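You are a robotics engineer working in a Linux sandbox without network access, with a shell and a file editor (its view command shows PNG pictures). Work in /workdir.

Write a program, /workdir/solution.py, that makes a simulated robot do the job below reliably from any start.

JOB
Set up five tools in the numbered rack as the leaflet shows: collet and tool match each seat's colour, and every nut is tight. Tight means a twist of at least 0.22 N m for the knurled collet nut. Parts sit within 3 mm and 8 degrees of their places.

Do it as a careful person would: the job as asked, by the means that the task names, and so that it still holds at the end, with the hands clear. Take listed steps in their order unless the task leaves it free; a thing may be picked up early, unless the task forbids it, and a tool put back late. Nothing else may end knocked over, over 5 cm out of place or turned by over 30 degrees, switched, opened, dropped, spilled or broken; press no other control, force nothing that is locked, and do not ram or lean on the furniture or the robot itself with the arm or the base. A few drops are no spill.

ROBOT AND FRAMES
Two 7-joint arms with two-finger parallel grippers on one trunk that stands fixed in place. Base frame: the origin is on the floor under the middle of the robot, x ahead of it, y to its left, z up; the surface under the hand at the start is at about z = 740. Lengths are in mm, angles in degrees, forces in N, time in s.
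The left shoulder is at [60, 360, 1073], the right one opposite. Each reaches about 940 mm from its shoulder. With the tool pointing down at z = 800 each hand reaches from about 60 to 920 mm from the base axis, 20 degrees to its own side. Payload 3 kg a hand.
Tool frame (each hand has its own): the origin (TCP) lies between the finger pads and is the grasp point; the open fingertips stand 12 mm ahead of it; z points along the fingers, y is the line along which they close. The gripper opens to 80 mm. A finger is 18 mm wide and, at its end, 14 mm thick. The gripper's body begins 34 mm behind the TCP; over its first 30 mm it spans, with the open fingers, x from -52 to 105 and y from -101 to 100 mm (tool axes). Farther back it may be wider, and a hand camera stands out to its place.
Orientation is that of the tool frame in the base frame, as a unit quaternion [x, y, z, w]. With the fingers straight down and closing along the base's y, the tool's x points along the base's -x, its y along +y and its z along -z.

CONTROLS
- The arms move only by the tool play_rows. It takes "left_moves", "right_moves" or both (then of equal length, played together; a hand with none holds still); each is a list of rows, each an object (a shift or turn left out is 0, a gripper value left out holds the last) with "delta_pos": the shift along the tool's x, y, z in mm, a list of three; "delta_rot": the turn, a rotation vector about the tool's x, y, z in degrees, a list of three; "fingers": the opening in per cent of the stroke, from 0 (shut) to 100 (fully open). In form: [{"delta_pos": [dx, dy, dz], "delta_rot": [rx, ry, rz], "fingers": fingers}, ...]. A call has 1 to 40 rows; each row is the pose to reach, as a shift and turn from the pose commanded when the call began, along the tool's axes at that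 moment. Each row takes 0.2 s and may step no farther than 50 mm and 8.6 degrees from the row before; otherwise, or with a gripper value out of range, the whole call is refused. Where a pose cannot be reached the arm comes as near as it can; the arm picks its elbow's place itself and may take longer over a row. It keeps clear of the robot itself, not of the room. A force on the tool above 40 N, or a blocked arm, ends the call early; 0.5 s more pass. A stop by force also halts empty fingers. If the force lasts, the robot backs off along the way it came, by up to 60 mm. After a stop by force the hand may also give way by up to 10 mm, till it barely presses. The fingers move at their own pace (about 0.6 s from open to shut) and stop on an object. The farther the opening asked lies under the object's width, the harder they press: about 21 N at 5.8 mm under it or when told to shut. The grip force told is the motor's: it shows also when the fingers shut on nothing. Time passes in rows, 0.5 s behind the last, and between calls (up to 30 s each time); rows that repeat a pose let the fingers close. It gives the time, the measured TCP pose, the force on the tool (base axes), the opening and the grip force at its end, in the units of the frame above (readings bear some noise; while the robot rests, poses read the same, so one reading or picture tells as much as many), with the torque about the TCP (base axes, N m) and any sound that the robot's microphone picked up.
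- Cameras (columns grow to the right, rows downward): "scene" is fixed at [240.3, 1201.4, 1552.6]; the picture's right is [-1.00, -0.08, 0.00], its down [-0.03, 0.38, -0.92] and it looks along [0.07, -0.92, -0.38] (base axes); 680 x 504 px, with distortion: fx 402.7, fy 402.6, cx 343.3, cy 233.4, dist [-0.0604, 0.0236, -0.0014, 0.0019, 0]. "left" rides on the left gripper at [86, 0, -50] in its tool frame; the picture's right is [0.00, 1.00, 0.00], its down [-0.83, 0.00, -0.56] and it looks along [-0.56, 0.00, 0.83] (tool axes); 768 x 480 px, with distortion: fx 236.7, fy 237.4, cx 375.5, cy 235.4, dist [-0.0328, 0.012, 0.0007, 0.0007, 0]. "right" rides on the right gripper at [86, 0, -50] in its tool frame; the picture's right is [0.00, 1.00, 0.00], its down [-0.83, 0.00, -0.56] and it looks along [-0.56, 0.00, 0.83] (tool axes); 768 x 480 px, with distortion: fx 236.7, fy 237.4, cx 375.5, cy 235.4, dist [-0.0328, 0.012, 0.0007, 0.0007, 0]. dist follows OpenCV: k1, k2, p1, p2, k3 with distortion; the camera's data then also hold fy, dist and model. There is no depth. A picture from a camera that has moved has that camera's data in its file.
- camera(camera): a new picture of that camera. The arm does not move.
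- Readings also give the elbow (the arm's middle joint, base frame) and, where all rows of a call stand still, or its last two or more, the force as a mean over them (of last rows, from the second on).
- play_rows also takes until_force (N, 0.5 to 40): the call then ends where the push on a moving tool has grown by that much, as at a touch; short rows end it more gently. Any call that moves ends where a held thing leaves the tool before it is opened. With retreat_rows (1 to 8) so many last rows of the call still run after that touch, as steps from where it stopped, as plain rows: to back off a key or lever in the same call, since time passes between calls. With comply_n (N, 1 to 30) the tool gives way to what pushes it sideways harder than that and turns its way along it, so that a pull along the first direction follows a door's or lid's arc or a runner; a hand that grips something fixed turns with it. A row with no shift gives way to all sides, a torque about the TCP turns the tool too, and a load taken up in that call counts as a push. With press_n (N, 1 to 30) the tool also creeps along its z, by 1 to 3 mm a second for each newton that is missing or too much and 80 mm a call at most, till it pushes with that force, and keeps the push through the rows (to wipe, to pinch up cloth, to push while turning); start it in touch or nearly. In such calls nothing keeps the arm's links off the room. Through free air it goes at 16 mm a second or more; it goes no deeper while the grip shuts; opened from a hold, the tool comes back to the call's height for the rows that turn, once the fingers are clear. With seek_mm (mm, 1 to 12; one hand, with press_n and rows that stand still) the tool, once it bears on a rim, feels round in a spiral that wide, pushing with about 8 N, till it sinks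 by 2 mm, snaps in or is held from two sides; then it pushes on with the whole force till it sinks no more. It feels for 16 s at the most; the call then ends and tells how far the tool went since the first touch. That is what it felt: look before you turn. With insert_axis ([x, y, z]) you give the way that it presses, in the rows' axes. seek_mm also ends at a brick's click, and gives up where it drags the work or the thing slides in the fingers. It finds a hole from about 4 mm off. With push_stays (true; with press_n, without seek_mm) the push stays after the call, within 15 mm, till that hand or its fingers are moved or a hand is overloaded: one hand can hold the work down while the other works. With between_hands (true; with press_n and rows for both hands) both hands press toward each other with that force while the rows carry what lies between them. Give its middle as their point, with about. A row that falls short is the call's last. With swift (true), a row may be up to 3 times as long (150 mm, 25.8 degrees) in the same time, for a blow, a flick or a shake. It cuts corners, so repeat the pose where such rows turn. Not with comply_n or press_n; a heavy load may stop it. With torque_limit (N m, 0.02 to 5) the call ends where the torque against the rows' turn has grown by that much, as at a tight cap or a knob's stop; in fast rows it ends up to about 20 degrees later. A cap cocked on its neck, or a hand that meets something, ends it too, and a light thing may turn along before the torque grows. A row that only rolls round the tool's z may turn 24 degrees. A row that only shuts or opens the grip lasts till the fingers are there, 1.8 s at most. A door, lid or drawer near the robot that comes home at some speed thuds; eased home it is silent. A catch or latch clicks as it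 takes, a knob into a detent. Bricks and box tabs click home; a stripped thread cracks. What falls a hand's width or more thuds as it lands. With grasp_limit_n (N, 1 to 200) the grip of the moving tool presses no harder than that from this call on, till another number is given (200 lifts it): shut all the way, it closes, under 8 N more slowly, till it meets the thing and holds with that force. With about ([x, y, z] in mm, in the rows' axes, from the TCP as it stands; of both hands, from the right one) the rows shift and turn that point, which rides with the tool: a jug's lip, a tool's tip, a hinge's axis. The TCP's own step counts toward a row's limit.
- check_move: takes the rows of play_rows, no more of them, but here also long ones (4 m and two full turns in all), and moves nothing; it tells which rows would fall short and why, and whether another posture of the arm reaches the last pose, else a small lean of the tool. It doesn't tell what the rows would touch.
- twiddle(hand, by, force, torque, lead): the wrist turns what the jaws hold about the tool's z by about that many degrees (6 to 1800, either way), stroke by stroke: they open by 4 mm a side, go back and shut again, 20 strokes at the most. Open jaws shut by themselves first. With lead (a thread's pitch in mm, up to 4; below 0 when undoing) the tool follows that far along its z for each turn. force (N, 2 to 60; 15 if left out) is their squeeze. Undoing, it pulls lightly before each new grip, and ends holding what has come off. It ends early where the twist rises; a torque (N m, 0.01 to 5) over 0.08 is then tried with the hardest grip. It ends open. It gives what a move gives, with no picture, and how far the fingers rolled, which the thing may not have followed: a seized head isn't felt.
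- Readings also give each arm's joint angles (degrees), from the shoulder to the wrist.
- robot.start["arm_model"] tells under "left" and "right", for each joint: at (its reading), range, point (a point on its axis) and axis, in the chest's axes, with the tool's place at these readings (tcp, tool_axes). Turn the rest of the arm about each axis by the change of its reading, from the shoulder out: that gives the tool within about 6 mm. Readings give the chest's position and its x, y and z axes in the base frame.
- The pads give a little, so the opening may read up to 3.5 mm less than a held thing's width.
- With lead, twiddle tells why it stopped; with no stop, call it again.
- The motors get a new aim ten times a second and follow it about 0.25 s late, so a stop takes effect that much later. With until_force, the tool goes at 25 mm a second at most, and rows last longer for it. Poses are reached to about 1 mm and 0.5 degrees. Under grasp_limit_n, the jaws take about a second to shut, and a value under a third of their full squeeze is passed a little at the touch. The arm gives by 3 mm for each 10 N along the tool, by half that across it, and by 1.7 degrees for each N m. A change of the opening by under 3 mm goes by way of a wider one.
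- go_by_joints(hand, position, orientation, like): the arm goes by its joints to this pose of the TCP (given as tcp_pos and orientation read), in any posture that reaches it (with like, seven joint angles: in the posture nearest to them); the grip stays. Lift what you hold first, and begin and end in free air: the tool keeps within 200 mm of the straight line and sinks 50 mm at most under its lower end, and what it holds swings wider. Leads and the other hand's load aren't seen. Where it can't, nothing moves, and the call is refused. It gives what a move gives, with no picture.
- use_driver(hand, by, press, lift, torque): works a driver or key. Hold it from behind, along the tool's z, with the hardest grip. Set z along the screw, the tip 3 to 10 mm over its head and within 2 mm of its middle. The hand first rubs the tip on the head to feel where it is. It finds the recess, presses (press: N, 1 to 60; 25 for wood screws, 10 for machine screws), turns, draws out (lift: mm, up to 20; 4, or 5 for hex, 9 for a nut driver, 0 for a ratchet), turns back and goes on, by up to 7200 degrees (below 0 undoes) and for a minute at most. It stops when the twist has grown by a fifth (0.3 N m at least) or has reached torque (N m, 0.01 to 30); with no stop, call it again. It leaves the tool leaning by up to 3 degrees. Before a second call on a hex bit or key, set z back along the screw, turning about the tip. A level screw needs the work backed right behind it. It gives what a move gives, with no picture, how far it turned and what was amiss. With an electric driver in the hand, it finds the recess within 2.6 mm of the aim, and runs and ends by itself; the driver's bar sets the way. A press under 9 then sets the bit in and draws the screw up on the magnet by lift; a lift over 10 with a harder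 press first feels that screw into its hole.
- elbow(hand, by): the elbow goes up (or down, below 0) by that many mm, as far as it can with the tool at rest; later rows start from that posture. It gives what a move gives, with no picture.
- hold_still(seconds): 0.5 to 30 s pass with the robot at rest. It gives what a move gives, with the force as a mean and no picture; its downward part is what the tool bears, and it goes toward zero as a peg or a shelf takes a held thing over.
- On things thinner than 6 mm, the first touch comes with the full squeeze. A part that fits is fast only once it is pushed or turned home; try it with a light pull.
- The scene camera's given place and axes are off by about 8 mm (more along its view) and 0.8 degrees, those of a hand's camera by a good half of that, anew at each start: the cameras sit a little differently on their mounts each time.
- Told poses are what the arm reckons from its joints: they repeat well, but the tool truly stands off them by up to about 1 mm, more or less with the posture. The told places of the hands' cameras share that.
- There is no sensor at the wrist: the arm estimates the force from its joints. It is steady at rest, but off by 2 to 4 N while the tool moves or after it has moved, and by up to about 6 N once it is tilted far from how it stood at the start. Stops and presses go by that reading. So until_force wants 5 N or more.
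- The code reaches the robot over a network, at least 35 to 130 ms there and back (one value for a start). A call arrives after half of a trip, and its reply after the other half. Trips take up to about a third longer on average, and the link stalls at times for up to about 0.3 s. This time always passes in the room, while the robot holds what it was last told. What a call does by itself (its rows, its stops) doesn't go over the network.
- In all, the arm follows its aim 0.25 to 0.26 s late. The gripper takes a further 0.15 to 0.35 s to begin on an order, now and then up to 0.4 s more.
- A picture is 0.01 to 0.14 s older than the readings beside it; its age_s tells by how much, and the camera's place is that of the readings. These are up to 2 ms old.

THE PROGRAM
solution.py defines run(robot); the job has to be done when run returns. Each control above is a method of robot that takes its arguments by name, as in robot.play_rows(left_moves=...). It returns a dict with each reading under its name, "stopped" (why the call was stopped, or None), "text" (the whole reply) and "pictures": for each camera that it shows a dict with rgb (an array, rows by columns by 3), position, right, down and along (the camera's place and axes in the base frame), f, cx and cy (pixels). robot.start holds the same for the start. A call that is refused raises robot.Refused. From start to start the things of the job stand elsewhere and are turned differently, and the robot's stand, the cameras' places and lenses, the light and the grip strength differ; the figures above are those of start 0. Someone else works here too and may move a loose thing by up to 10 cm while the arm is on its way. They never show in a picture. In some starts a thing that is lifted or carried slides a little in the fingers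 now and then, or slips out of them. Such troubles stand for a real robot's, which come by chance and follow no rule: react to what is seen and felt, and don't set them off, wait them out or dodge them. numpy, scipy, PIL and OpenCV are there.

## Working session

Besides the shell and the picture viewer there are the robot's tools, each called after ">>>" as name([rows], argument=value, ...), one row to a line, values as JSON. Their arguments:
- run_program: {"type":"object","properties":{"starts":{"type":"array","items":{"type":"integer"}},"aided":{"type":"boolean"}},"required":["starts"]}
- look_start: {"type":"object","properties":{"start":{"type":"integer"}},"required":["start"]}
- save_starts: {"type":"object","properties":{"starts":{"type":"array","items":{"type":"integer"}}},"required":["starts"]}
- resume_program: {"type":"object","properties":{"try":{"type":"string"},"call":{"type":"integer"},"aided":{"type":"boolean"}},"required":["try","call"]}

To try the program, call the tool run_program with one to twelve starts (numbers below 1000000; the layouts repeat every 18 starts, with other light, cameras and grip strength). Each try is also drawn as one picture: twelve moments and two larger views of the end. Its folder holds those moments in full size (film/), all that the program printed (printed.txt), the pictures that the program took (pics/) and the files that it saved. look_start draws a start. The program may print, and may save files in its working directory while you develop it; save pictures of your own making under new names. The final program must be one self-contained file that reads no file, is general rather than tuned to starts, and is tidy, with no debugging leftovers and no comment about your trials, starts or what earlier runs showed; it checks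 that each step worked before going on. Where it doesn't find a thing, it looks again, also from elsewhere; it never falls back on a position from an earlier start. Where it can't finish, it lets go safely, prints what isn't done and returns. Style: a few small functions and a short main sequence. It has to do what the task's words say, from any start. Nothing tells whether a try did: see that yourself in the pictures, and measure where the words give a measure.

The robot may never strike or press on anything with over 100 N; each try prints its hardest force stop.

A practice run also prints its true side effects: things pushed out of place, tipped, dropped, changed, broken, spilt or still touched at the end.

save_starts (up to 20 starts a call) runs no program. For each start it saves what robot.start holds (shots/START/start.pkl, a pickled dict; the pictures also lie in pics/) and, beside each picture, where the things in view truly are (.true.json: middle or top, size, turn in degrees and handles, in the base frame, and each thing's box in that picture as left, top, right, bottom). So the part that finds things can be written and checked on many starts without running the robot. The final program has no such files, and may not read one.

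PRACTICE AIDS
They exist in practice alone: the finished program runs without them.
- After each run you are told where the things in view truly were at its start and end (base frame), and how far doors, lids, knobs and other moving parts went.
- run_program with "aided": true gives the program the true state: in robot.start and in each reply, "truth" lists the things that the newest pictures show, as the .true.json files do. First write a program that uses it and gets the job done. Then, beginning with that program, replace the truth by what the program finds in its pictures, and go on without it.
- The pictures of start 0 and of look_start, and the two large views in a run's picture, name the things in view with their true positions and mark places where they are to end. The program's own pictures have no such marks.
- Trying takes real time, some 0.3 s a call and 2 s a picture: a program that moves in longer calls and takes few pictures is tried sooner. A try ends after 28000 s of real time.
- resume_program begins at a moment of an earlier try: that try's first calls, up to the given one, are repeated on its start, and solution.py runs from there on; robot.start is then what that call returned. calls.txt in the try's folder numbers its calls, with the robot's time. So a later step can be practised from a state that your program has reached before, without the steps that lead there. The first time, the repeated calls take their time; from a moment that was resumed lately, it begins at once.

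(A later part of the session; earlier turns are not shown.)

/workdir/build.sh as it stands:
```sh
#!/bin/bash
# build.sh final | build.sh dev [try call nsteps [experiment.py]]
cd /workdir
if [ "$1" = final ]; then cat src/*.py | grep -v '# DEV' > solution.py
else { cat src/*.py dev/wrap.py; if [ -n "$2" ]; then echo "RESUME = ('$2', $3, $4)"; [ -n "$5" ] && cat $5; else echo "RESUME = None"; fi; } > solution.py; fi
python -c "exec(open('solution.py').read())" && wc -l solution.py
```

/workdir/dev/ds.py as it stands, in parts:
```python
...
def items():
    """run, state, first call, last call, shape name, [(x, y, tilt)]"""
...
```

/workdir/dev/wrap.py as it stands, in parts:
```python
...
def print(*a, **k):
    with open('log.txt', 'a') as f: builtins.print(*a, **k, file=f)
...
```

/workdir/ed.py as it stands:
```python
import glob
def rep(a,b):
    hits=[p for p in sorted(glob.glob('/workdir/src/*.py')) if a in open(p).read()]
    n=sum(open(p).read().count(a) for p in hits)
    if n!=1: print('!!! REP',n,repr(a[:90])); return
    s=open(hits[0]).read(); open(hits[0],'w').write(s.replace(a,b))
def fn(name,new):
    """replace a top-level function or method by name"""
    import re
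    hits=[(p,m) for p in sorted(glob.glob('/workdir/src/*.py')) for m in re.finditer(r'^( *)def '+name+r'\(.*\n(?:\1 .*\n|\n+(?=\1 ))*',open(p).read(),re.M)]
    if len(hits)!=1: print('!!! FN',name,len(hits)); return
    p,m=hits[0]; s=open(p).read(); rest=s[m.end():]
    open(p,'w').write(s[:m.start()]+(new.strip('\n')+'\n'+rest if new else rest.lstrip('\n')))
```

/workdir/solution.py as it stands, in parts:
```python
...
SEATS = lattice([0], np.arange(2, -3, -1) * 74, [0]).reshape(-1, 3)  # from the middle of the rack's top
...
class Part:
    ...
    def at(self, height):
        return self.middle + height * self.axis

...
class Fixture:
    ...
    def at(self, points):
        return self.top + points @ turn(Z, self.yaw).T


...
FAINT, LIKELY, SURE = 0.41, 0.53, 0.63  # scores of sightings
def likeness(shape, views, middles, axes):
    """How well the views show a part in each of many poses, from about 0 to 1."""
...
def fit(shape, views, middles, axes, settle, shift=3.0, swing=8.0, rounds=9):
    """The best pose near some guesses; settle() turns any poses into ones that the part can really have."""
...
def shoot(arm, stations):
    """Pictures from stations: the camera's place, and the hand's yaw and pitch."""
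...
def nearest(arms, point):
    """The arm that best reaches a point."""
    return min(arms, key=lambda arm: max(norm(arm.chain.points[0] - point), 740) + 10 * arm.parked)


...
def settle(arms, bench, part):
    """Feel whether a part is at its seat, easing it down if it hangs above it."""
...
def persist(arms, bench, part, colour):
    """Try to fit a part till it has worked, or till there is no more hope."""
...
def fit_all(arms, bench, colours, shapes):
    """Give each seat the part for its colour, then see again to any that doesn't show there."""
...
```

```bash
cd /workdir; ls -d runs/03[4-9]*; ls -lt dev/*.py /tmp/*.py | head -40; for d in runs/03[4-9]*; do echo "=== $d"; cat $d/log.txt $d/printed.txt 2>/dev/null | grep -v '!!' | cut -c1-200 | tail -42; done
```

```text
runs/034_start101
runs/034_start104
runs/035_start101
runs/036_start101
runs/036_start103
runs/037_start103
runs/037_start104
runs/038_start84
runs/038_start85
runs/038_start86
runs/038_start87
runs/038_start88
runs/038_start89
runs/039_start84
-rw-r--r-- 1 agent agent  1232 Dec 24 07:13 /tmp/rv.py
-rw-r--r-- 1 agent agent 86813 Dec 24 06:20 /tmp/final_042.py
-rw-r--r-- 1 agent agent  1827 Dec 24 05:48 dev/drops.py
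-rw-r--r-- 1 agent agent  4410 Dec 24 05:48 dev/wrap.py
-rw-r--r-- 1 agent agent  1959 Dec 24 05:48 /tmp/e1.py
-rw-r--r-- 1 agent agent  1285 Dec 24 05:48 /tmp/a.py
-rw-r--r-- 1 agent agent 85967 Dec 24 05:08 /tmp/final_041.py
-rw-r--r-- 1 agent agent   485 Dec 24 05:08 /tmp/e7.py
-rw-r--r-- 1 agent agent   607 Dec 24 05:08 /tmp/e6.py
-rw-r--r-- 1 agent agent  3935 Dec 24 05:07 /tmp/e5.py
-rw-r--r-- 1 agent agent  1628 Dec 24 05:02 /tmp/mc.py
-rw-r--r-- 1 agent agent  2084 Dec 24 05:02 /tmp/e4.py
-rw-r--r-- 1 agent agent   143 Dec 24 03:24 /tmp/exp.py
-rw-r--r-- 1 agent agent   228 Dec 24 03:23 /tmp/e3.py
-rw-r--r-- 1 agent agent   727 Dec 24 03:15 /tmp/e2.py
-rw-r--r-- 1 agent agent  1285 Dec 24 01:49 dev/t15.py
-rw-r--r-- 1 agent agent  3377 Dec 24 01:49 dev/lib.py
-rw-r--r-- 1 agent agent  2411 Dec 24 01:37 dev/x4.py
-rw-r--r-- 1 agent agent  1468 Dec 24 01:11 dev/x3.py
-rw-r--r-- 1 agent agent  1928 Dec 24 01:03 dev/x2.py
-rw-r--r-- 1 agent agent  1983 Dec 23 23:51 dev/t20.py
-rw-r--r-- 1 agent agent  1317 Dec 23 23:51 dev/data.py
-rw-r--r-- 1 agent agent   905 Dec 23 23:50 dev/nutset.py
-rw-r--r-- 1 agent agent   561 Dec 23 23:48 /tmp/x.py
-rw-r--r-- 1 agent agent  1028 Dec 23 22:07 dev/t19.py
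-rw-r--r-- 1 agent agent   986 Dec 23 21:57 dev/t_det2.py
-rw-r--r-- 1 agent agent   885 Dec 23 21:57 dev/t_det.py
-rw-r--r-- 1 agent agent   466 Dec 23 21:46 dev/t18.py
-rw-r--r-- 1 agent agent   561 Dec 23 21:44 dev/t17.py
-rw-r--r-- 1 agent agent   820 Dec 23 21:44 dev/t16.py
-rw-r--r-- 1 agent agent  1182 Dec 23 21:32 dev/t14.py
-rw-r--r-- 1 agent agent   703 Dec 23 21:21 dev/t13.py
-rw-r--r-- 1 agent agent  1158 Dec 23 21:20 dev/t12.py
-rw-r--r-- 1 agent agent  1592 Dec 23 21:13 dev/t9.py
-rw-r--r-- 1 agent agent   548 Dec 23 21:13 /tmp/e.py
-rw-r--r-- 1 agent agent   586 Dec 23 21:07 dev/t11.py
-rw-r--r-- 1 agent agent  1666 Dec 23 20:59 dev/t10.py
-rw-r--r-- 1 agent agent  2925 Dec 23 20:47 dev/ds.py
-rw-r--r-- 1 agent agent  1907 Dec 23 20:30 dev/scatter.py
-rw-r--r-- 1 agent agent  2038 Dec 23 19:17 dev/t8.py
=== runs/034_start101
turned gap 24.6 off [ 0.73  0.76 -6.1 ]
top [ 0.43 -0.14  0.2 ]

== fit_collet white call 83 t 166 real 154
[85] [87] inspect white collet [ 536.88 -213.94  756.  ] [0. 0. 1.] 0.87 moved [-0.18 -0.76  0.  ] | err [-1.1 -0.9  0. ] tilt 0
take white collet right width 18+11 gap 18.3 lean -10 skew 0.00 cost 2.1 off [-0.78  1.03  0.02] z [ 0.03  0.17 -0.98] q [  36.6   27.4  -16.1  134.5   50.8   21.  -105.8]
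insert white collet nudge [0. 0. 0.] off [-0.    0.49 -0.4 ] gap 18.3 q [ 47.5  19.1 -26.  127.2  30.6  33.8 -81.9]
top [0.33 0.06 0.4 ]

== fit_tool white call 101 t 200 real 175
[103] [105] inspect white tool [ 558.48 -300.98  781.5 ] [0. 0. 1.] 0.67 moved [ 0.02 -0.48  0.  ] | err [-0.5  0.   0.5] tilt 0
take white tool right width 10+11 gap 9.4 lean 0 skew 0.00 cost 0.2 off [-0.22 -0.52 -0.4 ] z [ 0.  0. -1.] q [ 45.9  27.2 -35.  134.5  34.5  26.7 -17.4]
insert white tool nudge [0. 0. 0.] off [0.11 0.26 0.1 ] gap 9.4 q [ 63.3  20.4 -41.7 123.8  19.9  42.5   8.3]
top [0.23 0.16 0.4 ]

== fit_nut white call 119 t 234 real 197
[121] [123] inspect nut [446.14 -77.77 752.  ] [0. 0. 1.] 0.77 moved [-0.69 -0.19  0.  ] | err [-0.9  0.2  0. ] tilt 0
take nut right width 33+11 gap 33.0 lean 0 skew 0.00 cost 0.7 off [0.57 0.1  0.  ] z [ 0.  0. -1.] q [ 71.9  30.1 -29.2 136.9  43.1  21.2  35.1]
insert nut nudge [0. 0. 0.] off [-0.17  0.67  0.  ] gap 33.0 q [ 67.4  24.5 -45.4 123.9  26.3  41.3  34.4]
stroke gap 33.0 turned 280 off [-0.07 -0.14 -1.4 ]  q [ 79.5  32.9 -58.7 122.6  40.1  46.3  81.3]
stroke gap 33.0 turned 280 off [-0.07  0.06 -1.4 ]  q [ 81.   34.6 -60.5 122.3  42.3  47.6  93.5]
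stroke gap 32.3 turned 280 off [0.13 0.26 0.  ]  q [ 81.6  35.1 -61.3 122.2  42.9  48.   94.7]
stroke gap 33.2 turned 280 off [-0.07 -0.34 -0.1 ]  q [ 81.5  34.8 -61.1 122.4  42.9  47.7  95. ]
stroke gap 31.9 turned 57 off [0.13 0.06 0.8 ] stopped in row 7 (right hand): the torque grew by the amount asked; the commanded pose is now the measured one q [  45.    18.6  -22.8  125.    11.    38
stroke gap 32.1 turned 280 off [ 0.13 -0.24  0.6 ]  q [ 77.4  30.8 -56.4 122.9  36.9  45.1  78. ]
dz 1 gap 32.1 31.5 F 20.8 tq [-0.12, -0.01, 0.04, 0.07, 0.06] rel -0.01 df [-3.   0.5  0.3] off -0.1
dz 0 gap 33.0 32.3 F 21.1 tq [0.06, 0.26, 0.44, 0.06, 0.22] rel 0.18 df [ 0.  -0.1  0.3] off -0.3
dz -1 gap 33.0 32.3 F 21.0 tq [0.05, 0.2, 0.08, -0.14, 0.3] rel 0.27 df [0.  0.  0.3] off -0.6
dz -2 gap 33.0 32.3 F 21.0 tq [-0.02, 0.12, 0.23, 0.26, 0.16] rel -0.06 df [-0.2  0.1 -0.1] off 0.2
dz -2.7 gap 33.0 32.3 F 20.5 tq [-0.04, 0.08, 0.21, 0.05, -0.01] rel 0.09 df [-0.5 -0.3  0.2] off -0.3
dz 0 gap 32.1 31.5 F 20.6 tq [0.15, 0.32, 0.25, 0.32, 0.02] rel -0.08 df [-0.5  0.   2. ] off 0.5
palm [-0.17 -0.04 -2.8 ] [-0.2  0.1  1.1]
met False [0.03 0.36 0.4 ]
lean 20 h 16 gap 32.3 33.2 F 20.6 tq [0.15, 0.58, 0.07, 0.26, 0.17] rel 0.37 df [3.  0.9 2.4] off 0.2
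met False [0.23 0.66 0.1 ]
lean 45 h 6 gap 32.5 33.4 F 20.9 tq [-0.24, 0.3, 0.16, -0.09, 0.23] rel 0.18 df [-2.9  0.3  0.9] off -0.5
met False [ 0.03 -0.44 -0.1 ]
lean 45 h 2 gap 32.8 33.4 F 21.0 tq [-0.1, 0.37, 0.3, 0.11, 0.22] rel 0.26 df [0.2 1.7 0. ] off 0.0
met False [-0.17 -0.14 -0.2 ]
lean 55 h 2 gap 33.0 33.4 F 20.5 tq [0.08, 0.42, 0.14, 0.21, 0.35] rel 0.28 df [-1.6  0.9  0.6] off -0.1
Not done: stop. Still to fit: 4 x holder, 4 x nut, 1 x red collet, 1 x yellow collet, 1 x green collet, 1 x blue collet, 1 x red tool, 1 x yellow tool, 1 x green tool, 1 x blue tool
end t 519 real 433 cpu 43
=== runs/034_start104
turned gap 24.6 off [ 0.77 -0.89 -0.3 ]
top [ 0.27 -0.19 -0.1 ]

== fit_collet white call 87 t 183 real 161
[90] [92] inspect white collet [ 442.72 -371.22  756.  ] [0. 0. 1.] 0.86 moved [0.79 0.42 0.  ] | err [ 0.7 -1.2  0. ] tilt 0
take white collet right width 18+11 gap 17.9 lean 10 skew 0.00 cost 0.8 off [-0.15  0.52  0.36] z [-0.17  0.   -0.98] q [ 19.4  17.8 -17.6 150.6  15.3  23.1 -12.8]
insert white collet nudge [0. 0. 0.] off [-0.32  0.51 -0.1 ] gap 17.9 q [ 35.6  25.  -10.6 112.4  11.1  52.7  17.9]
top [ 0.27 -0.49  0.2 ]

== fit_tool white call 106 t 223 real 187
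[108] [110] inspect white tool [ 559.94 -251.51  781.5 ] [0. 0. 1.] 0.54 moved [ 0.72 -0.46  0.  ] | err [ 0.9 -0.5  0.5] tilt 0
take white tool right width 10+11 gap 9.5 lean 0 skew 0.00 cost 0.2 off [-0.26 -0.19  0.2 ] z [ 0.  0. -1.] q [ 24.5  23.1 -10.9 134.2  10.9  23.2   4.6]
insert white tool nudge [0. 0. 0.] off [ 0.31  0.41 -0.4 ] gap 9.5 q [ 36.8  18.6 -10.4 119.8   4.9  42.   23.4]
top [0.47 0.51 0.  ]

== fit_nut white call 124 t 258 real 209
[126] [128] inspect nut [ 465.99 -147.14  752.  ] [0. 0. 1.] 0.83 moved [-0.28 -0.73  0.  ] | far
take nut right width 33+11 gap 32.5 lean 0 skew 0.00 cost 1.1 off [ 0.25 -0.16 -0.3 ] z [ 0.  0. -1.] q [ 35.4  23.6  -5.9 143.1  10.   13.7  40.1]
insert nut nudge [0. 0. 0.] off [-0.    0.32  0.3 ] gap 32.5 q [ 38.8  20.5 -12.3 120.3   6.7  39.6  41.9]
stroke gap 32.8 turned 280 off [ 0.07  0.81 -0.8 ]  q [ 49.4  22.1 -23.1 120.1  13.6  39.9  87. ]
stroke gap 32.5 turned 280 off [-0.03  0.31 -0.4 ]  q [ 51.   22.4 -24.8 119.8  14.7  40.7  94. ]
stroke gap 32.2 turned 280 off [-0.43  0.31  0.6 ]  q [ 51.8  22.4 -25.6 120.   14.7  40.7  95. ]
stroke gap 32.8 turned 280 off [ 0.27 -0.89 -0.5 ]  q [ 52.5  22.7 -26.5 119.9  15.1  40.7  94.4]
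stroke gap 32.2 turned 42 off [0.97 0.01 0.5 ] stopped in row 5 (right hand): the torque grew by the amount asked; the commanded pose is now the measured one q [  15.5   20.6   11.3  120.3   -6.6   39
stroke gap 31.9 turned 232 off [0.07 0.61 0.5 ] stopped in row 21 (right hand): the torque grew by the amount asked; the commanded pose is now the measured on q [ 41.7  21.1 -15.3 119.9   8.9  40.3  3
dz 1 gap 32.2 31.9 F 23.3 tq [0.02, -0.01, 0.32, 0.08, -0.13] rel -0.03 df [-2.6 -1.3  0.2] off -0.6
dz 0 gap 32.2 31.9 F 22.8 tq [0.02, -0.02, 0.41, 0.09, 0.08] rel 0.06 df [-0.6 -0.2  0.3] off 0.5
dz -1 gap 33.0 32.8 F 22.8 tq [-0.15, 0.02, 0.15, 0.25, 0.11] rel 0.13 df [-2.2 -0.8  0.7] off -0.2
dz -2 gap 33.0 32.8 F 22.7 tq [0.13, 0.18, 0.54, 0.54, 0.28] rel 0.07 df [-0.3 -0.2  0.2] off 0.7
dz -2.7 gap 33.0 32.8 F 23.2 tq [0.02, 0.01, -0.02, -0.04, 0.05] rel 0.17 df [-0.1  0.5 -0.2] off 0.1
dz 0 gap 32.2 32.2 F 23.3 tq [0.16, 0.22, 0.25, 0.29, 0.06] rel -0.14 df [2.1 0.6 0.6] off 0.7
palm [ 0.07 -0.09 -3.2 ] [-0.4 -2.   0. ]
met False [0.47 0.21 0.5 ]
lean 20 h 16 gap 33.3 32.8 F 22.8 tq [0.05, 0.0, 0.33, 0.21, 0.25] rel 0.08 df [1.  0.9 0.2] off -0.4
met False [-0.33 -0.19 -0.3 ]
lean 45 h 6 gap 33.6 33.0 F 22.9 tq [-0.1, 0.14, 0.24, 0.33, 0.08] rel 0.09 df [-0.3  3.6  0.9] off 0.1
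met False [0.37 0.41 0.2 ]
lean 45 h 2 gap 33.6 33.3 F 23.1 tq [-0.14, -0.09, 0.18, 0.18, 0.12] rel 0.1 df [0.3 2.4 0. ] off 0.2
met False [-0.03  0.31 -0.3 ]
lean 55 h 2 gap 33.6 33.3 F 22.7 tq [-0.03, 0.04, 0.2, 0.22, 0.12] rel 0.17 df [-2.3  1.   0.8] off -0.2
Not done: stop. Still to fit: 4 x holder, 4 x nut, 1 x red collet, 1 x yellow collet, 1 x green collet, 1 x blue collet, 1 x red tool, 1 x yellow tool, 1 x green tool, 1 x blue tool
end t 550 real 438 cpu 45
=== runs/035_start101

== fit_nut white call 119 t 0 real 2
[121] [123] inspect nut [446.29 -77.74 752.  ] [0. 0. 1.] 0.80 moved [-0.54 -0.15  0.  ] | err [-0.7  0.3  0. ] tilt 0
take nut right width 33+11 gap 33.0 lean 0 skew 0.00 cost 0.7 off [0.11 0.21 0.2 ] z [ 0.  0. -1.] q [ 71.3  30.1 -28.9 136.7  41.3  21.7  36.5]
insert nut nudge [0. 0. 0.] off [-0.27  1.1   0.  ] gap 33.0 q [ 67.7  24.8 -45.9 123.7  27.2  41.7  33.2]
[136] [137] yaw [('et nut', -173.0, 874.0), ('holder', -91.0, 807.0)]
free [-0.12 -0.24 -0.11 -0.11 -0.02 -0.16] [-0.1  -0.14 -0.12 -0.18 -0.17 -0.21]
t: 303.9
left_tcp_pos: [300.9, 619.7, 1050.7]
left_orientation: [0.0, 1.0, 0.001, 0.002]
left_wrist_force: [1.0, 0.3, 0.4]
left_mean force: [1.08, 0.21, 0.45]
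left_torque: [-0.27, 0.06, -0.01]
left_finger_gap: 80.0
left_grip_force: 0.1
left_joint angles: [-0.1, -46.2, -43.3, 152.4, -32.3, 68.0, -20.1]
left_elbow: [-126.1, 416.0, 1335.0]
right_tcp_pos: [579.8, -148.7, 888.1]
right_orientation: [-0.501, 0.866, 0.0, -0.001]
right_wrist_force: [0.8, 0.2, 0.1]
right_mean force: [0.77, 0.17, 0.09]
right_torque: [-0.01, 0.22, -0.21]
right_finger_gap: 46.0
right_grip_force: 0.0
right_joint angles: [57.4, 21.6, -35.3, 124.2, 19.4, 39.6, -51.3]
right_elbow: [197.1, -235.0, 1342.0]
chest position: [0.2, 0.0, 1073.1]
chest axes: [[1.0, 0.0, 0.0], [0.0, 1.0, 0.0], [0.0, 0.0, 1.0]]
head pan, tilt: [-2.9, 50.1]
stroke gap 33.2 turned 280 off [-0.17 -0.04 -1.4 ]  q [ 80.1  33.9 -59.4 122.5  41.2  46.7  80.7]
stroke gap 33.2 turned 280 off [-0.07 -0.14 -0.8 ]  q [ 81.5  35.3 -61.2 122.3  43.6  47.8  93.4]
stroke gap 32.3 turned 280 off [-0.17  0.26 -0.9 ]  q [ 81.8  35.8 -61.4 122.   43.4  48.3  94.9]
[185] [186] 6 200 12 (32.8, array(5.9)) tq -0.06 [-0.07 -0.1  -0.1  -0.1  -0.19 -0.13] [-0.1  -0.04  0.04  0.01 -0.08 -0.16] [('et nut', -126.0, 870.0), ('holder', -91.0, 807.0)]
[205] [206] 6 150 6 (33.6, array(6.4)) tq -0.058 [-0.22 -0.23 -0.18 -0.2  -0.23 -0.31] [-0.21 -0.09 -0.19 -0.17 -0.18 -0.18] [('et nut', -179.0, 870.0), ('holder', -92.0, 807.0)]
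[225] [226] 10 45 4 (33.4, array(10.7)) tq 0.033 [-0.1  -0.15 -0.12 -0.09 -0.1  -0.15] [-0.17 -0.09 -0.18 -0.12 -0.19 -0.16] [('et nut', 177.0, 870.0), ('holder', -92.0, 807.0)]
[245] [246] 14 45 4 (33.0, array(11.7)) tq 0.137 [-0.03 -0.02  0.01 -0.02 -0.02 -0.03] [-0.25 -0.23 -0.18 -0.08 -0.07 -0.12] [('et nut', 175.0, 870.0), ('holder', -92.0, 807.0)]
[265] [266] 18 45 4 (32.5, array(15.5)) tq 0.167 [ 0.05 -0.05  0.01  0.08  0.04  0.11] [-0.06 -0.03  0.03 -0.25 -0.25 -0.2 ] [('et nut', 173.0, 870.0), ('holder', -92.0, 807.0)]
[285] [286] 200 45 4 (32.3, array(20.9)) tq 0.067 [ 0.08  0.06  0.07  0.03 -0.09 -0.03] [-0.11 -0.13  0.01  0.04 -0.07 -0.02] [('et nut', 171.0, 870.0), ('holder', -92.0, 807.0)]
[305] [306] 200 45 4 (32.3, array(19.2)) tq -0.048 [-0.15 -0.14 -0.15  0.1  -0.07 -0.11] [ 0.02 -0.1  -0.05 -0.02 -0.08  0.  ] [('et nut', 170.0, 870.0), ('holder', -92.0, 807.0)]
[325] [326] 200 200 12 (32.5, array(19.9)) tq 0.053 [ 0.02 -0.13 -0.01 -0.05 -0.04 -0.05] [-0.12 -0.18 -0.08  0.04 -0.06 -0.18] [('et nut', 169.0, 870.0), ('holder', -92.0, 807.0)]
[345] [346] 200 200 23 (33.2, array(20.5)) tq 0.04 [-0.09 -0.06 -0.1  -0.13 -0.12 -0.06] [-0.18 -0.04 -0.1  -0.2  -0.02 -0.26] [('et nut', 167.0, 870.0), ('holder', -91.0, 807.0)]
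end t 936 real 485 cpu 7
=== runs/036_start101
[248] [250] [256] 
L 0.12 from -18.0 to 6.0 hand 29.0 True
[257] [259] [265] 
L 0.16 from -18.0 to 8.0 hand 32.0 True
[266] [268] [274] 
L 0.2 from -18.0 to 15.0 hand 42.0 True
[275] [277] [283] 
L 0.24 from -15.0 to 13.0 hand 40.0 True
[284] [286] [292] 
L 0.28 from -17.0 to 15.0 hand 42.0 True
[293] [295] [301] 
L 0.08 from -16.0 to 6.0 hand 32.0 True
[302] [304] [310] 
L 0.12 from -18.0 to 11.0 hand 38.0 True
[311] [313] [319] 
L 0.16 from -18.0 to 9.0 hand 37.0 True
[320] [322] [328] 
L 0.2 from -17.0 to 11.0 hand 39.0 True
[329] [331] [337] 
L 0.24 from -18.0 to 12.0 hand 41.0 True
[338] [340] [346] 
L 0.28 from -17.0 to 15.0 hand 45.0 True
[347] [349] [355] 
 slow from -16.0 to 16.0
[356] [358] [364] 
 mid from -18.0 to 17.0
[365] [367] [369] [375] 
 fast from -18.0 to 18.0
[376] [382] [384] [390] 
 slow from -11.0 to 16.0
[391] [393] [399] 
 mid from -18.0 to 16.0
[400] [402] [404] [410] 
 fast from -18.0 to 19.0
[411] [417] [419] [425] [436] 
 lean from -16.0 to 20.0
[442] [444] [450] [452] [454] [465] 
 lean from -18.0 to 20.0
[496] 
 twiddle from -13.0 to 16.0
Not done: stop. Still to fit: 4 x holder, 4 x nut, 1 x red collet, 1 x yellow collet, 1 x green collet, 1 x blue collet, 1 x red tool, 1 x yellow tool, 1 x green tool, 1 x blue tool
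end t 736 real 802 cpu 45
=== runs/036_start103
top [0.82 0.   0.3 ]

== fit_tool white call 102 t 208 real 166
[104] [106] inspect white tool [ 558.4  -200.95  781.5 ] [0. 0. 1.] 0.57 moved [-1.04 -1.12  0.  ] | err [-0.6  0.1  0.5] tilt 0
take white tool left width 10+11 gap 9.2 lean 0 skew 0.00 cost 0.2 off [-0.43  0.35  0.4 ] z [ 0.  0. -1.] q [ 69.1  61.1 -30.8  70.5  32.   56.7  73.8]
insert white tool nudge [0. 0. 0.] off [ 0.09 -0.68  0.6 ] gap 9.2 q [ 72.   37.1 -39.2  99.7  28.1  53.6  61.3]
top [ 0.62 -0.5   0.1 ]

== fit_nut white call 120 t 244 real 196
[122] [124] inspect nut [425.77 -58.66 752.  ] [0. 0. 1.] 0.71 moved [-1.16 -1.55  0.  ] | far
take nut left width 33+11 gap 32.4 lean 0 skew 0.00 cost 0.7 off [ 0.37 -0.14 -0.4 ] z [ 0.  0. -1.] q [ 74.7  35.8 -23.2 122.6  30.9  27.2  27.4]
insert nut nudge [0. 0. 0.] off [-0.31  0.2  -0.3 ] gap 32.1 q [ 66.6  36.2 -32.3 100.8  24.5  50.   23. ]
< truncated lines 240-446 >
...  0.61  0.18] | err [-0.8  1.9  0.4] tilt 90
take red tool left width 8+11 gap 6.4 lean 80 skew 0.00 cost 7.4 off [-0.21  0.69  0.42] z [ 0.12 -0.12 -0.98] q [ 43.3  29.8   0.6 140.   -6.5   0.    5.2]
insert red tool nudge [0. 0. 0.] off [0.18 0.04 0.03] gap 6.4 q [  4.1  59.4  -3.6  66.   41.5 127.1  30.6]
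top [ 1.01 -0.58  0.1 ]

== fit_nut white call 1053 t 2093 real 2642
[1055] [1057] inspect nut [ 462.38 -145.74  752.  ] [0. 0. 1.] 0.75 moved [-4.46 -0.54  0.  ] | far
take nut left width 33+11 gap 32.0 lean 0 skew 0.00 cost 1.1 off [ 0.03  0.14 -0.3 ] z [ 0.  0. -1.] q [ 50.4  42.8   1.1 103.4  -1.2  33.6  32.1]
insert nut nudge [0. 0. 0.] off [-0.09  0.21  0.  ] gap 32.0 q [40.9 36.7  0.5 92.6 -0.3 50.6 21.4]

== fit_nut blue call 1068 t 2120 real 2675
[1070] [1072] inspect nut [704.82 -29.95 752.  ] [0. 0. 1.] 0.80 moved [0.31 0.7  0.  ] | far
take nut left width 33+11 gap 32.4 lean 10 skew 0.00 cost 1.7 off [-0.02  0.14 -0.23] z [-0.15 -0.09 -0.98] q [31.8 64.9 -4.2 59.6 14.4 61.3 52.4]
insert nut nudge [0. 0. 0.] off [-0.33  0.4   0.2 ] gap 32.4 q [ 39.1  31.1  -5.2 101.1  14.7  52.9  55.1]

== fit_nut green call 1083 t 2148 real 2708
[1086] [1088] inspect nut [ 423.37 -303.72  752.  ] [0. 0. 1.] 0.80 moved [-1.2   0.78  0.  ] | err [1.4 0.3 0. ] tilt 0
take nut right width 33+11 gap 32.4 lean 10 skew 0.00 cost 1.7 off [-0.37  0.14 -0.59] z [-0.17 -0.03 -0.98] q [ 18.6  16.5  -8.  153.5   5.7  20.   -5.1]
insert nut nudge [0. 0. 0.] off [ 0.49 -0.26  0.4 ] gap 32.4 q [35.9 36.5  1.6 90.8  3.9 62.1 25.3]

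== fit_nut yellow call 1099 t 2181 real 2752
[1101] [1103] inspect nut [ 365.42 -181.54  752.  ] [0. 0. 1.] 0.80 moved [-0.98  0.78  0.  ] | err [0.4 0.5 0. ] tilt 0
take nut right width 33+11 gap 32.8 lean 20 skew 0.00 cost 2.1 off [0.37 0.09 0.19] z [-0.32 -0.12 -0.94] q [ 29.2  17.3   0.4 149.3   6.1  33.5   3.9]
DROP nut [530.9 123.3 957.5]
yellow seat: the nut slipped out of the fingers

== fit_nut yellow call 1111 t 2203 real 2778
[1114] [1116] [1118] [1120] [1122] [1124] hint nut [493.95 127.4  752.  ] [0. 0. 1.] 0.82 0.82 | err [-0.1  1.4  0. ] tilt 0
   TRUTH [([580, 50, 874], 0, 112.0), ([494, 126, 752], 0, -50.0), ([580, -24, 874], 0, -69.0)]
[1126] [1128] inspect nut [493.53 127.4  752.  ] [0. 0. 1.] 0.81 moved [-0.41 -0.    0.  ] | err [-0.5  1.4  0. ] tilt 0
take nut left width 33+11 gap 32.8 lean -10 skew 0.00 cost 1.8 off [-0.44 -0.08  0.16] z [ 0.17  0.03 -0.98] q [ 36.1  26.5  -9.2 140.4 -21.4   5.8  59.2]
insert nut nudge [0. 0. 0.] off [-0.17  0.24  0.  ] gap 32.8 q [ 29.9  16.5  -5.  128.6  -9.6  27.2  43.3]

== fit_nut red call 1139 t 2263 real 2870
[1142] [1144] inspect nut [ 906.78 -248.89  752.  ] [0. 0. 1.] 0.83 moved [2.11 0.91 0.  ] | far
take nut right width 33+11 gap 32.8 lean 40 skew 0.00 cost 4.6 off [-0.7   0.34  0.03] z [ 0.41  0.49 -0.77] q [ 10.9  77.3 -13.6  46.6  64.8  41.1  96.3]
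insert nut nudge [0. 0. 0.] off [-0.06  0.42 -0.1 ] gap 32.8 q [  35.3   42.1    8.6  100.4  -34.4   -1.8 -155.6]
All five tools are set up and their nuts are tight.
end t 2320 real 2945 cpu 247
=== runs/038_start87

== fit_nut blue call 1337 t 2665 real 3538
[1339] [1341] inspect nut [ 426.87 -104.39  752.  ] [0. 0. 1.] 0.74 moved [-0.65  0.12  0.  ] | err [-0.1 -0.4  0. ] tilt 0
take nut left width 33+11 gap 33.0 lean 0 skew 0.00 cost 0.3 off [ 0.37  0.56 -0.2 ] z [ 0.  0. -1.] q [ 52.1  36.3  -0.3 116.3   0.3  27.4  61.2]
DROP nut [572.7 -82.5 939.4]
blue seat: the nut slipped out of the fingers

== fit_nut blue call 1349 t 2683 real 3566
[1352] [1354] [1356] [1358] [1360] [1362] hint nut [554.42 -85.77 752.  ] [0. 0. 1.] 0.85 0.85 | err [1.4 0.2 0. ] tilt 0
   TRUTH [([630, -148, 874], 0, 101.0), ([553, -86, 752], 0, -110.0), ([722, 44, 752], 0, 79.0), ([736, -120, 752], 0, -28.0), ([729, -186, 752], 0, 51.0)]
[1364] [1366] inspect nut [554.34 -85.97 752.  ] [0. 0. 1.] 0.79 moved [-0.08 -0.19  0.  ] | err [1.3 0.  0. ] tilt 0
take nut right width 33+11 gap 32.6 lean -10 skew 0.00 cost 2.5 off [ 0.78  0.27 -0.97] z [ 0.17 -0.   -0.98] q [ 32.5  32.5  -4.  127.6 -13.1  11.5  41.9]
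insert nut nudge [0. 0. 0.] off [0.19 0.09 0.6 ] gap 32.3 q [ 30.4  24.9  -3.4 115.   -6.2  31.5  32.5]

== fit_nut green call 1377 t 2745 real 3657
[1379] [1381] inspect nut [ 729.72 -185.42  752.  ] [0. 0. 1.] 0.74 moved [0.31 0.7  0.  ] | err [0.7 0.6 0. ] tilt 0
take nut right width 33+11 gap 32.5 lean 20 skew 0.00 cost 1.9 off [ 0.12 -0.49  0.21] z [-0.17  0.3  -0.94] q [13.  53.2 -2.9 81.9 26.  55.1 53.9]
DROP nut [629.5   0.  959.3]
green seat: the nut slipped out of the fingers

== fit_nut green call 1390 t 2766 real 3686
top [ 0.01 -0.21  4.9 ]

== fit_nut yellow call 1393 t 2777 real 3695
[1396] [1398] inspect nut [ 736.77 -120.14  752.  ] [0. 0. 1.] 0.74 moved [0.36 0.4  0.  ] | far
take nut right width 33+11 gap 32.8 lean -10 skew 0.00 cost 2.3 off [-0.19 -0.27  0.52] z [-0.16  0.06 -0.98] q [   2.1   61.    23.3   71.7  -16.9   59.  -134.6]
insert nut nudge [0. 0. 0.] off [0.35 0.09 0.4 ] gap 32.8 q [  14.8   50.8   31.    73.7  -19.    69.6 -134.7]

== fit_nut red call 1409 t 2806 real 3735
[1412] [1414] inspect nut [721.61  43.67 752.  ] [0. 0. 1.] 0.72 moved [0.57 0.04 0.  ] | far
take nut left width 33+11 gap 32.6 lean -10 skew 0.00 cost 2.3 off [ 0.03 -0.45  0.38] z [-0.17 -0.03 -0.98] q [  26.2   61.9   -2.9   64.7    9.2   61.8 -150.1]
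DROP nut [721.1  43.8 827.4]
red seat: the nut slipped out of the fingers

== fit_nut red call 1421 t 2831 real 3770
[1423] [1425] [1427] [1429] [1431] [1433] hint nut [722.92  43.25 752.  ] [0. 0. 1.] 0.77 0.77 | far
   TRUTH [([630, -148, 874], 0, 101.0), ([630, -74, 874], 0, -107.0), ([723, 44, 752], 0, 79.0)]
[1435] [1437] inspect nut [722.27  43.2  752.  ] [0. 0. 1.] 0.76 moved [-0.65 -0.05  0.  ] | far
take nut left width 33+11 gap 33.0 lean -10 skew 0.00 cost 4.8 off [ 0.51 -0.09 -0.11] z [-0.17  0.03 -0.98] q [  27.8   63.6   -4.8   61.4    8.    64.8 -168.5]
insert nut nudge [0. 0. 0.] off [-0.78  0.68  0.1 ] gap 33.0 q [  26.    27.8   -6.6  105.7    6.    56.3 -173.8]
All five tools are set up and their nuts are tight.
end t 2897 real 3870 cpu 400
=== runs/038_start88
insert nut nudge [0. 0. 0.] off [-0.41 -0.29  0.1 ] gap 32.8 q [ 15.6  29.1  20.7 108.1 -13.9  45.3 -46.2]

== fit_nut blue call 706 t 1519 real 2009
[708] [710] inspect nut [ 507.22 -352.59  752.  ] [0. 0. 1.] 0.78 moved [-0.35  0.05  0.  ] | err [-0.8  0.4  0. ] tilt 0
take nut right width 33+11 gap 32.0 lean 0 skew 0.00 cost 0.2 off [-0.49  0.22  0.2 ] z [ 0.  0. -1.] q [-10.5  22.9   8.5 144.9 -15.5  12.8 -77.4]
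insert nut nudge [0. 0. 0.] off [-0.04  0.21  0.1 ] gap 32.0 q [ 21.8  36.5  21.3  96.1 -16.5  50.5 -40.2]

== fit_nut green call 721 t 1548 real 2051
[723] [725] inspect nut [473.75  70.97 752.  ] [0. 0. 1.] 0.83 moved [-0.45 -0.28  0.  ] | far
take nut right width 33+11 gap 32.8 lean 0 skew 0.00 cost 1.0 off [-0.19  0.07 -0.5 ] z [ 0.  0. -1.] q [ 36.4  37.4   9.2 115.  -11.7  28.1  34.1]
insert nut nudge [0. 0. 0.] off [ 0.97  0.14 -0.1 ] gap 32.8 q [36.5 44.1 10.4 80.4 -8.6 56.5 29. ]

== fit_nut yellow call 736 t 1574 real 2091
[739] [741] inspect nut [669.95 -23.76 752.  ] [0. 0. 1.] 0.35 moved [-5.94  4.21  0.  ] | far
yellow seat: the nut is not where it was seen

== fit_nut yellow call 741 t 1587 real 2107
[744] [746] [748] [750] [752] [754] hint nut [667.92 -22.49 757.62] [-0.58 -0.81  0.1 ] 0.61 0.51 | far
[756] [758] [760] [762] examined [665.74 -26.41 756.85] [-0.44 -0.9   0.02] 0.60 | far
   TRUTH [([534, 0, 755], 13, 90.0), ([580, 76, 874], 0, 135.0), ([625, -298, 752], 0, -54.0), ([579, 2, 874], 0, 83.0), ([580, 150, 874], 0, 51.0)]
[764] [766] inspect nut [ 624.97 -297.54  752.  ] [0. 0. 1.] 0.80 moved [0.04 0.15 0.  ] | err [-0.   0.5  0. ] tilt 0
take nut right width 33+11 gap 32.8 lean 0 skew 0.00 cost 2.7 off [-0.17  0.42 -0.5 ] z [ 0.  0. -1.] q [ 10.2  33.9  -3.5 121.3   3.9  24.9  54. ]
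insert nut nudge [0. 0. 0.] off [-0.39  0.34 -0.1 ] gap 32.8 q [ 45.3  56.9   5.4  56.9  -4.9  66.5 100.2]

== fit_nut red call 777 t 1664 real 2225
[779] [781] inspect nut [664.76 -27.2  757.  ] [0.37 0.93 0.  ] 0.55 moved [-0.97 -0.79  0.15] | far
take nut right width 24+11 gap 17.4 lean -0 skew -1.00 cost 7.8 off [-0.26  0.19  0.28] z [-0.32  0.13 -0.94] q [  -3.7   68.5   42.8   73.2  -28.4   65.5 -120.7]
red seat: the fingers did not get hold of the nut

== fit_nut red call 787 t 1688 real 2257
[790] [792] [794] [796] [798] [800] hint nut [529.26   5.21 752.  ] [0. 0. 1.] 0.50 0.50 | err [-4.7  5.2 -3. ] tilt 13
[802] [804] [806] [808] examined [531.25   1.17 752.  ] [0. 0. 1.] 0.71 | err [-2.8  1.2 -3. ] tilt 13
   TRUTH [([534, 0, 755], 13, 90.0), ([580, 76, 874], 0, 135.0), ([580, 224, 874], 0, -54.0), ([579, 2, 874], 0, 83.0), ([580, 150, 874], 0, 51.0)]
[810] [812] inspect nut [531.32   0.8  752.  ] [0. 0. 1.] 0.69 moved [ 0.08 -0.36  0.  ] | err [-2.7  0.8 -3. ] tilt 13
dislodge nut credit 0.69 -10.426871541964196 right 0 [527.66  36.99 765.03] [-0.17 -0.98  0.  ] [ 0.85 -0.15 -0.5 ] [ -29.17 -165.45    0.  ]
[819] [821] [823] [825] [827] [829] hint nut [522.76 -18.92 752.  ] [0. 0. 1.] 0.76 0.76 | err [-1.2  1.1 -2. ] tilt 8
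   TRUTH [([524, -20, 754], 8, 89.0), ([580, 76, 874], 0, 135.0), ([580, 224, 874], 0, -54.0), ([579, 2, 874], 0, 83.0), ([580, 150, 874], 0, 51.0)]
[831] [833] inspect nut [522.94 -19.25 752.  ] [0. 0. 1.] 0.71 moved [ 0.18 -0.33  0.  ] | err [-1.1  0.8 -2. ] tilt 8
take nut right width 33+11 gap 32.4 lean 50 skew 0.00 cost 7.4 off [ 0.19  0.04 -0.07] z [ 0.75 -0.13 -0.64] q [  31.4   35.2   11.4  123.1 -108.7   44.5  -31.3]
insert nut nudge [0. 0. 0.] off [-0.77 -0.38  0.2 ] gap 32.4 q [ 48.9  64.8  20.9  53.7 -76.6  64.8 -77.5]
All five tools are set up and their nuts are tight.
end t 1827 real 2468 cpu 256
=== runs/038_start89
[1243] [1245] inspect red tool [428.97  -7.89 744.03] [ 0.47  0.88 -0.  ] 0.81 moved [ 0.21 -0.01 -0.15] | err [2.  1.1 0. ] tilt 90
take red tool right width 8+11 gap 6.3 lean 70 skew 0.00 cost 7.1 off [-0.02  0.24  0.49] z [-0.16 -0.3  -0.94] q [  30.7   37.5   14.7  115.   -19.8   49.7 -182.6]
insert red tool nudge [0. 0. 0.] off [-0.41  0.47  0.5 ] gap 6.3 q [ 69.2  63.5 -22.4  62.  -51.   76.3 -61.1]
top [1.09 0.2  0.3 ]

== fit_nut white call 1262 t 2491 real 3243
[1265] [1267] inspect nut [ 777.15 -381.2   752.  ] [0. 0. 1.] 0.77 moved [0.17 0.22 0.  ] | err [ 0.1 -0.2  0. ] tilt 0
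take nut right width 33+11 gap 32.2 lean 0 skew 0.00 cost 0.7 off [-0.04  0.49  0.2 ] z [ 0.  0. -1.] q [  7.5  54.3 -11.4  82.4  13.1  44.6 -78.7]
DROP nut [ 776.5 -381.3  826.3]
white seat: the nut slipped out of the fingers

== fit_nut white call 1274 t 2512 real 3271
[1276] [1278] [1280] [1282] [1284] [1286] hint nut [ 776.44 -381.82  752.  ] [0. 0. 1.] 0.81 0.81 | err [ 0.4 -0.8  0. ] tilt 0
   TRUTH [([854, -401, 752], 0, -65.0), ([526, -170, 752], 0, 65.0), ([776, -381, 752], 0, -7.0), ([704, -471, 752], 0, -80.0), ([721, -29, 752], 0, -161.0)]
[1288] [1290] inspect nut [ 704.14 -472.05  752.  ] [0. 0. 1.] 0.74 moved [-0.13 -0.66  0.  ] | err [ 0.1 -1.1  0. ] tilt 0
take nut right width 33+11 gap 32.5 lean 0 skew 0.00 cost 0.7 off [-0.59 -0.29 -0.4 ] z [ 0.  0. -1.] q [  -6.1   44.1   -4.   100.9    5.2   35.5 -133.3]
insert nut nudge [0. 0. 0.] off [ 0.09  0.29 -0.1 ] gap 32.5 q [ 18.1  23.8   2.4 114.3  -1.6  42.1 -98.6]

== fit_nut blue call 1301 t 2562 real 3349
[1303] [1305] inspect nut [ 526.04 -170.49  752.  ] [0. 0. 1.] 0.75 moved [ 0.23 -0.29  0.  ] | err [ 0.  -0.5  0. ] tilt 0
take nut right width 33+11 gap 32.8 lean 10 skew 0.00 cost 1.7 off [-0.05  0.11  0.28] z [ 0.16 -0.06 -0.98] q [  20.9   27.2   -1.7  136.9  -34.8   10.1 -106.5]
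DROP nut [584.8 -84.3 975.2]
blue seat: the nut slipped out of the fingers

== fit_nut blue call 1313 t 2580 real 3374
[1315] [1317] [1319] [1321] [1323] [1325] hint nut [450.63 -86.84 752.  ] [ 0.  0. -1.] 0.74 0.74 | err [ 0.6 -0.8  0. ] tilt 180
   TRUTH [([854, -401, 752], 0, -65.0), ([450, -86, 752], 180, 121.0), ([776, -381, 752], 0, -7.0), ([630, -148, 874], 0, -81.0), ([721, -29, 752], 0, -161.0)]
[1327] [1329] inspect nut [ 853.71 -401.56  752.  ] [0. 0. 1.] 0.74 moved [ 0.2  -0.52  0.  ] | err [-0.3 -0.6  0. ] tilt 0
take nut right width 33+11 gap 32.9 lean 10 skew 0.00 cost 1.3 off [-0.68 -0.53 -0.24] z [ 0.13 -0.11 -0.98] q [  -5.9   66.3    6.3   60.4  -16.2   46.5 -133.6]
insert nut nudge [0. 0. 0.] off [-0.26  0.34  0.  ] gap 32.8 q [ 18.3  27.2  10.4 109.8 -21.2  41.7 -96.5]

== fit_nut yellow call 1340 t 2640 real 3462
[1342] [1344] inspect nut [722.16 -29.48 752.  ] [0. 0. 1.] 0.79 moved [ 0.89 -0.03  0.  ] | err [ 1.2 -0.5  0. ] tilt 0
take nut right width 33+11 gap 32.6 lean -10 skew 0.00 cost 2.0 off [-0.15  0.29  0.41] z [-0.17 -0.03 -0.98] q [  15.5   66.8   18.3   57.8  -15.8   67.3 -158.2]
insert nut nudge [0. 0. 0.] off [0.3  0.34 0.1 ] gap 32.5 q [  21.3   49.1   21.8   72.5  -12.6   70.1 -147.4]

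== fit_nut red call 1355 t 2666 real 3499
[1357] [1359] inspect nut [ 776.75 -382.35  752.  ] [0. 0. 1.] 0.78 moved [ 0.32 -0.54  0.  ] | err [ 0.8 -1.4  0. ] tilt 0
take nut right width 33+11 gap 32.8 lean 0 skew 0.00 cost 2.7 off [-0.45 -0.25  0.3 ] z [ 0.  0. -1.] q [ -11.3   54.3   11.8   82.5  -13.5   44.5 -174.2]
insert nut nudge [0. 0. 0.] off [ 0.04  0.7  -0.1 ] gap 32.8 q [  29.9   52.9   18.6   66.6  -16.4   63.1 -131.1]
All five tools are set up and their nuts are tight.
end t 2702 real 3545 cpu 494
=== runs/039_start84
fixture (np.float64(0.7520933402702212), Fixture(top=array([ 655., -325.,  758.]), yaw=np.float64(-2.220446049250313e-16)))
fixture (np.float64(0.694134384393692), Fixture(top=array([644. , 259.5, 812. ]), yaw=np.float64(-2.220446049250313e-16)))
fixture (np.float64(1.7053585704416037), Fixture(top=array([817.5, -10.5, 740. ]), yaw=np.float64(-2.0)))

== fit_collet green call 502 t 0 real 6
top [-0.33 -0.11 -5.6 ]
[507] [509] [511] [513] [515] [517] hint green collet [539.1  -75.91 752.96] [0.81 0.58 0.07] 0.79 0.79 | err [-0.9  0.1 -0. ] tilt 83
[519] [521] inspect green collet [539.21 -76.62 752.93] [0.8  0.6  0.08] 0.81 moved [ 0.11 -0.71 -0.03] | err [-0.8 -0.6 -0.1] tilt 83
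take green collet right width 17+22 gap 17.2 lean 142 skew -0.50 cost 16.6 off [-0.16 -0.42 -0.72] z [ 0.78  0.09 -0.62] q [  58.4   36.4  -22.5  126.  -143.4   28.8   -0.9]
[537] [539] [541] [543] [545] [547] hint green collet [430.96   0.2  749.15] [ 0.88 -0.47  0.05] 0.88 0.88 | err [-0.  -0.8  0.2] tilt 85
[549] [551] inspect green collet [431.23   0.24 749.43] [ 0.86 -0.52  0.01] 0.85 moved [0.26 0.04 0.28] | err [ 0.2 -0.8  0.4] tilt 85
take green collet right width 18+11 gap 18.0 lean -65 skew 0.00 cost 8.8 off [-0.08  0.    0.27] z [-0.36  0.22 -0.91] q [ 49.2  34.7 -11.1 120.7  45.7  44.5  31.9]
insert green collet nudge [0. 0. 0.] off [ 0.66 -0.57  0.28] gap 17.6 q [   9.7   60.7   13.3   61.    27.7  110.5 -140.9]
top [-0.33 -0.21  0.2 ]
end t 1075 real 153 cpu 21
```

```bash
cd /workdir; cat > /tmp/e1.py <<'EOF'
from ed import *
fn('unseen', '''def in_doubt(arms, bench, parts):
    """Look along the rack. Tells which of some seated parts don't show plainly."""
    arm, views = nearest(arms, bench.rack.top), []
    for eye in bench.rack.at(np.array([[-90, 80 * arm.sign, 230], [-90, -80 * arm.sign, 230]])):
        with contextlib.suppress(Failed):
            views += map(arm.view, shoot(arm, [(eye, 0, 10)]))
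    print("review", *(f"{likeness(part.shape, views, part.middle[None], part.axis[None])[0]:.2f}" for part in parts))  # DEV
    return [part for part in parts if likeness(part.shape, views, part.middle[None], part.axis[None])[0] < LIKELY]
''')
fn('fit_all', '''def fit_all(arms, bench, colours, shapes):
    """Give each seat the part for its colour, then see again to any that can be neither seen nor felt there."""
    seats = dict(zip(colours, bench.rack.at(SEATS)))
    parts = {Part(shapes[colour], seats[colour] + shapes[colour].fit.home * Z, Z): colour for colour in colours[::-1]}
    for part, colour in parts.items():
        persist(arms, bench, part, colour)
    for part in in_doubt(arms, bench, parts):
        with contextlib.suppress(Failed):
            settle(arms, bench, part)
        if part not in bench.seated:
            persist(arms, bench, part, parts[part])
''')
EOF
PYTHONPATH=. python /tmp/e1.py; ./build.sh final; diff /tmp/final_042.py solution.py; grep -n "DEV\|CHECKPOINT\|TRUE(\|open(" solution.py; python -m pyflakes solution.py 2>&1 | head
```

```text
1725 solution.py
1371,1372c1371,1372
< def unseen(arms, bench, parts):
<     """Look along the rack. Tells which of the parts that ought to stick out of their holders don't show."""
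---
> def in_doubt(arms, bench, parts):
>     """Look along the rack. Tells which of some seated parts don't show plainly."""
1377c1377
<     return [part for part in parts if likeness(part.shape, views, part.middle[None], part.axis[None])[0] < FAINT]
---
>     return [part for part in parts if likeness(part.shape, views, part.middle[None], part.axis[None])[0] < LIKELY]
1700,1705c1700,1709
<     """Give each seat the part for its colour, then see again to any that doesn't show there."""
<     parts = {Part(shapes[colour], seat + shapes[colour].fit.home * Z, Z): colour for seat, colour in zip(bench.rack.at(SEATS), colours)}
<     for part in reversed(parts):
<         persist(arms, bench, part, parts[part])
<     for part in unseen(arms, bench, parts) if HOLDER not in shapes.values() else []:
<         persist(arms, bench, part, parts[part])
---
>     """Give each seat the part for its colour, then see again to any that can be neither seen nor felt there."""
>     seats = dict(zip(colours, bench.rack.at(SEATS)))
>     parts = {Part(shapes[colour], seats[colour] + shapes[colour].fit.home * Z, Z): colour for colour in colours[::-1]}
>     for part, colour in parts.items():
>         persist(arms, bench, part, colour)
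>     for part in in_doubt(arms, bench, parts):
>         with contextlib.suppress(Failed):
>             settle(arms, bench, part)
>         if part not in bench.seated:
>             persist(arms, bench, part, parts[part])
python3.13: No module named pyflakes
```

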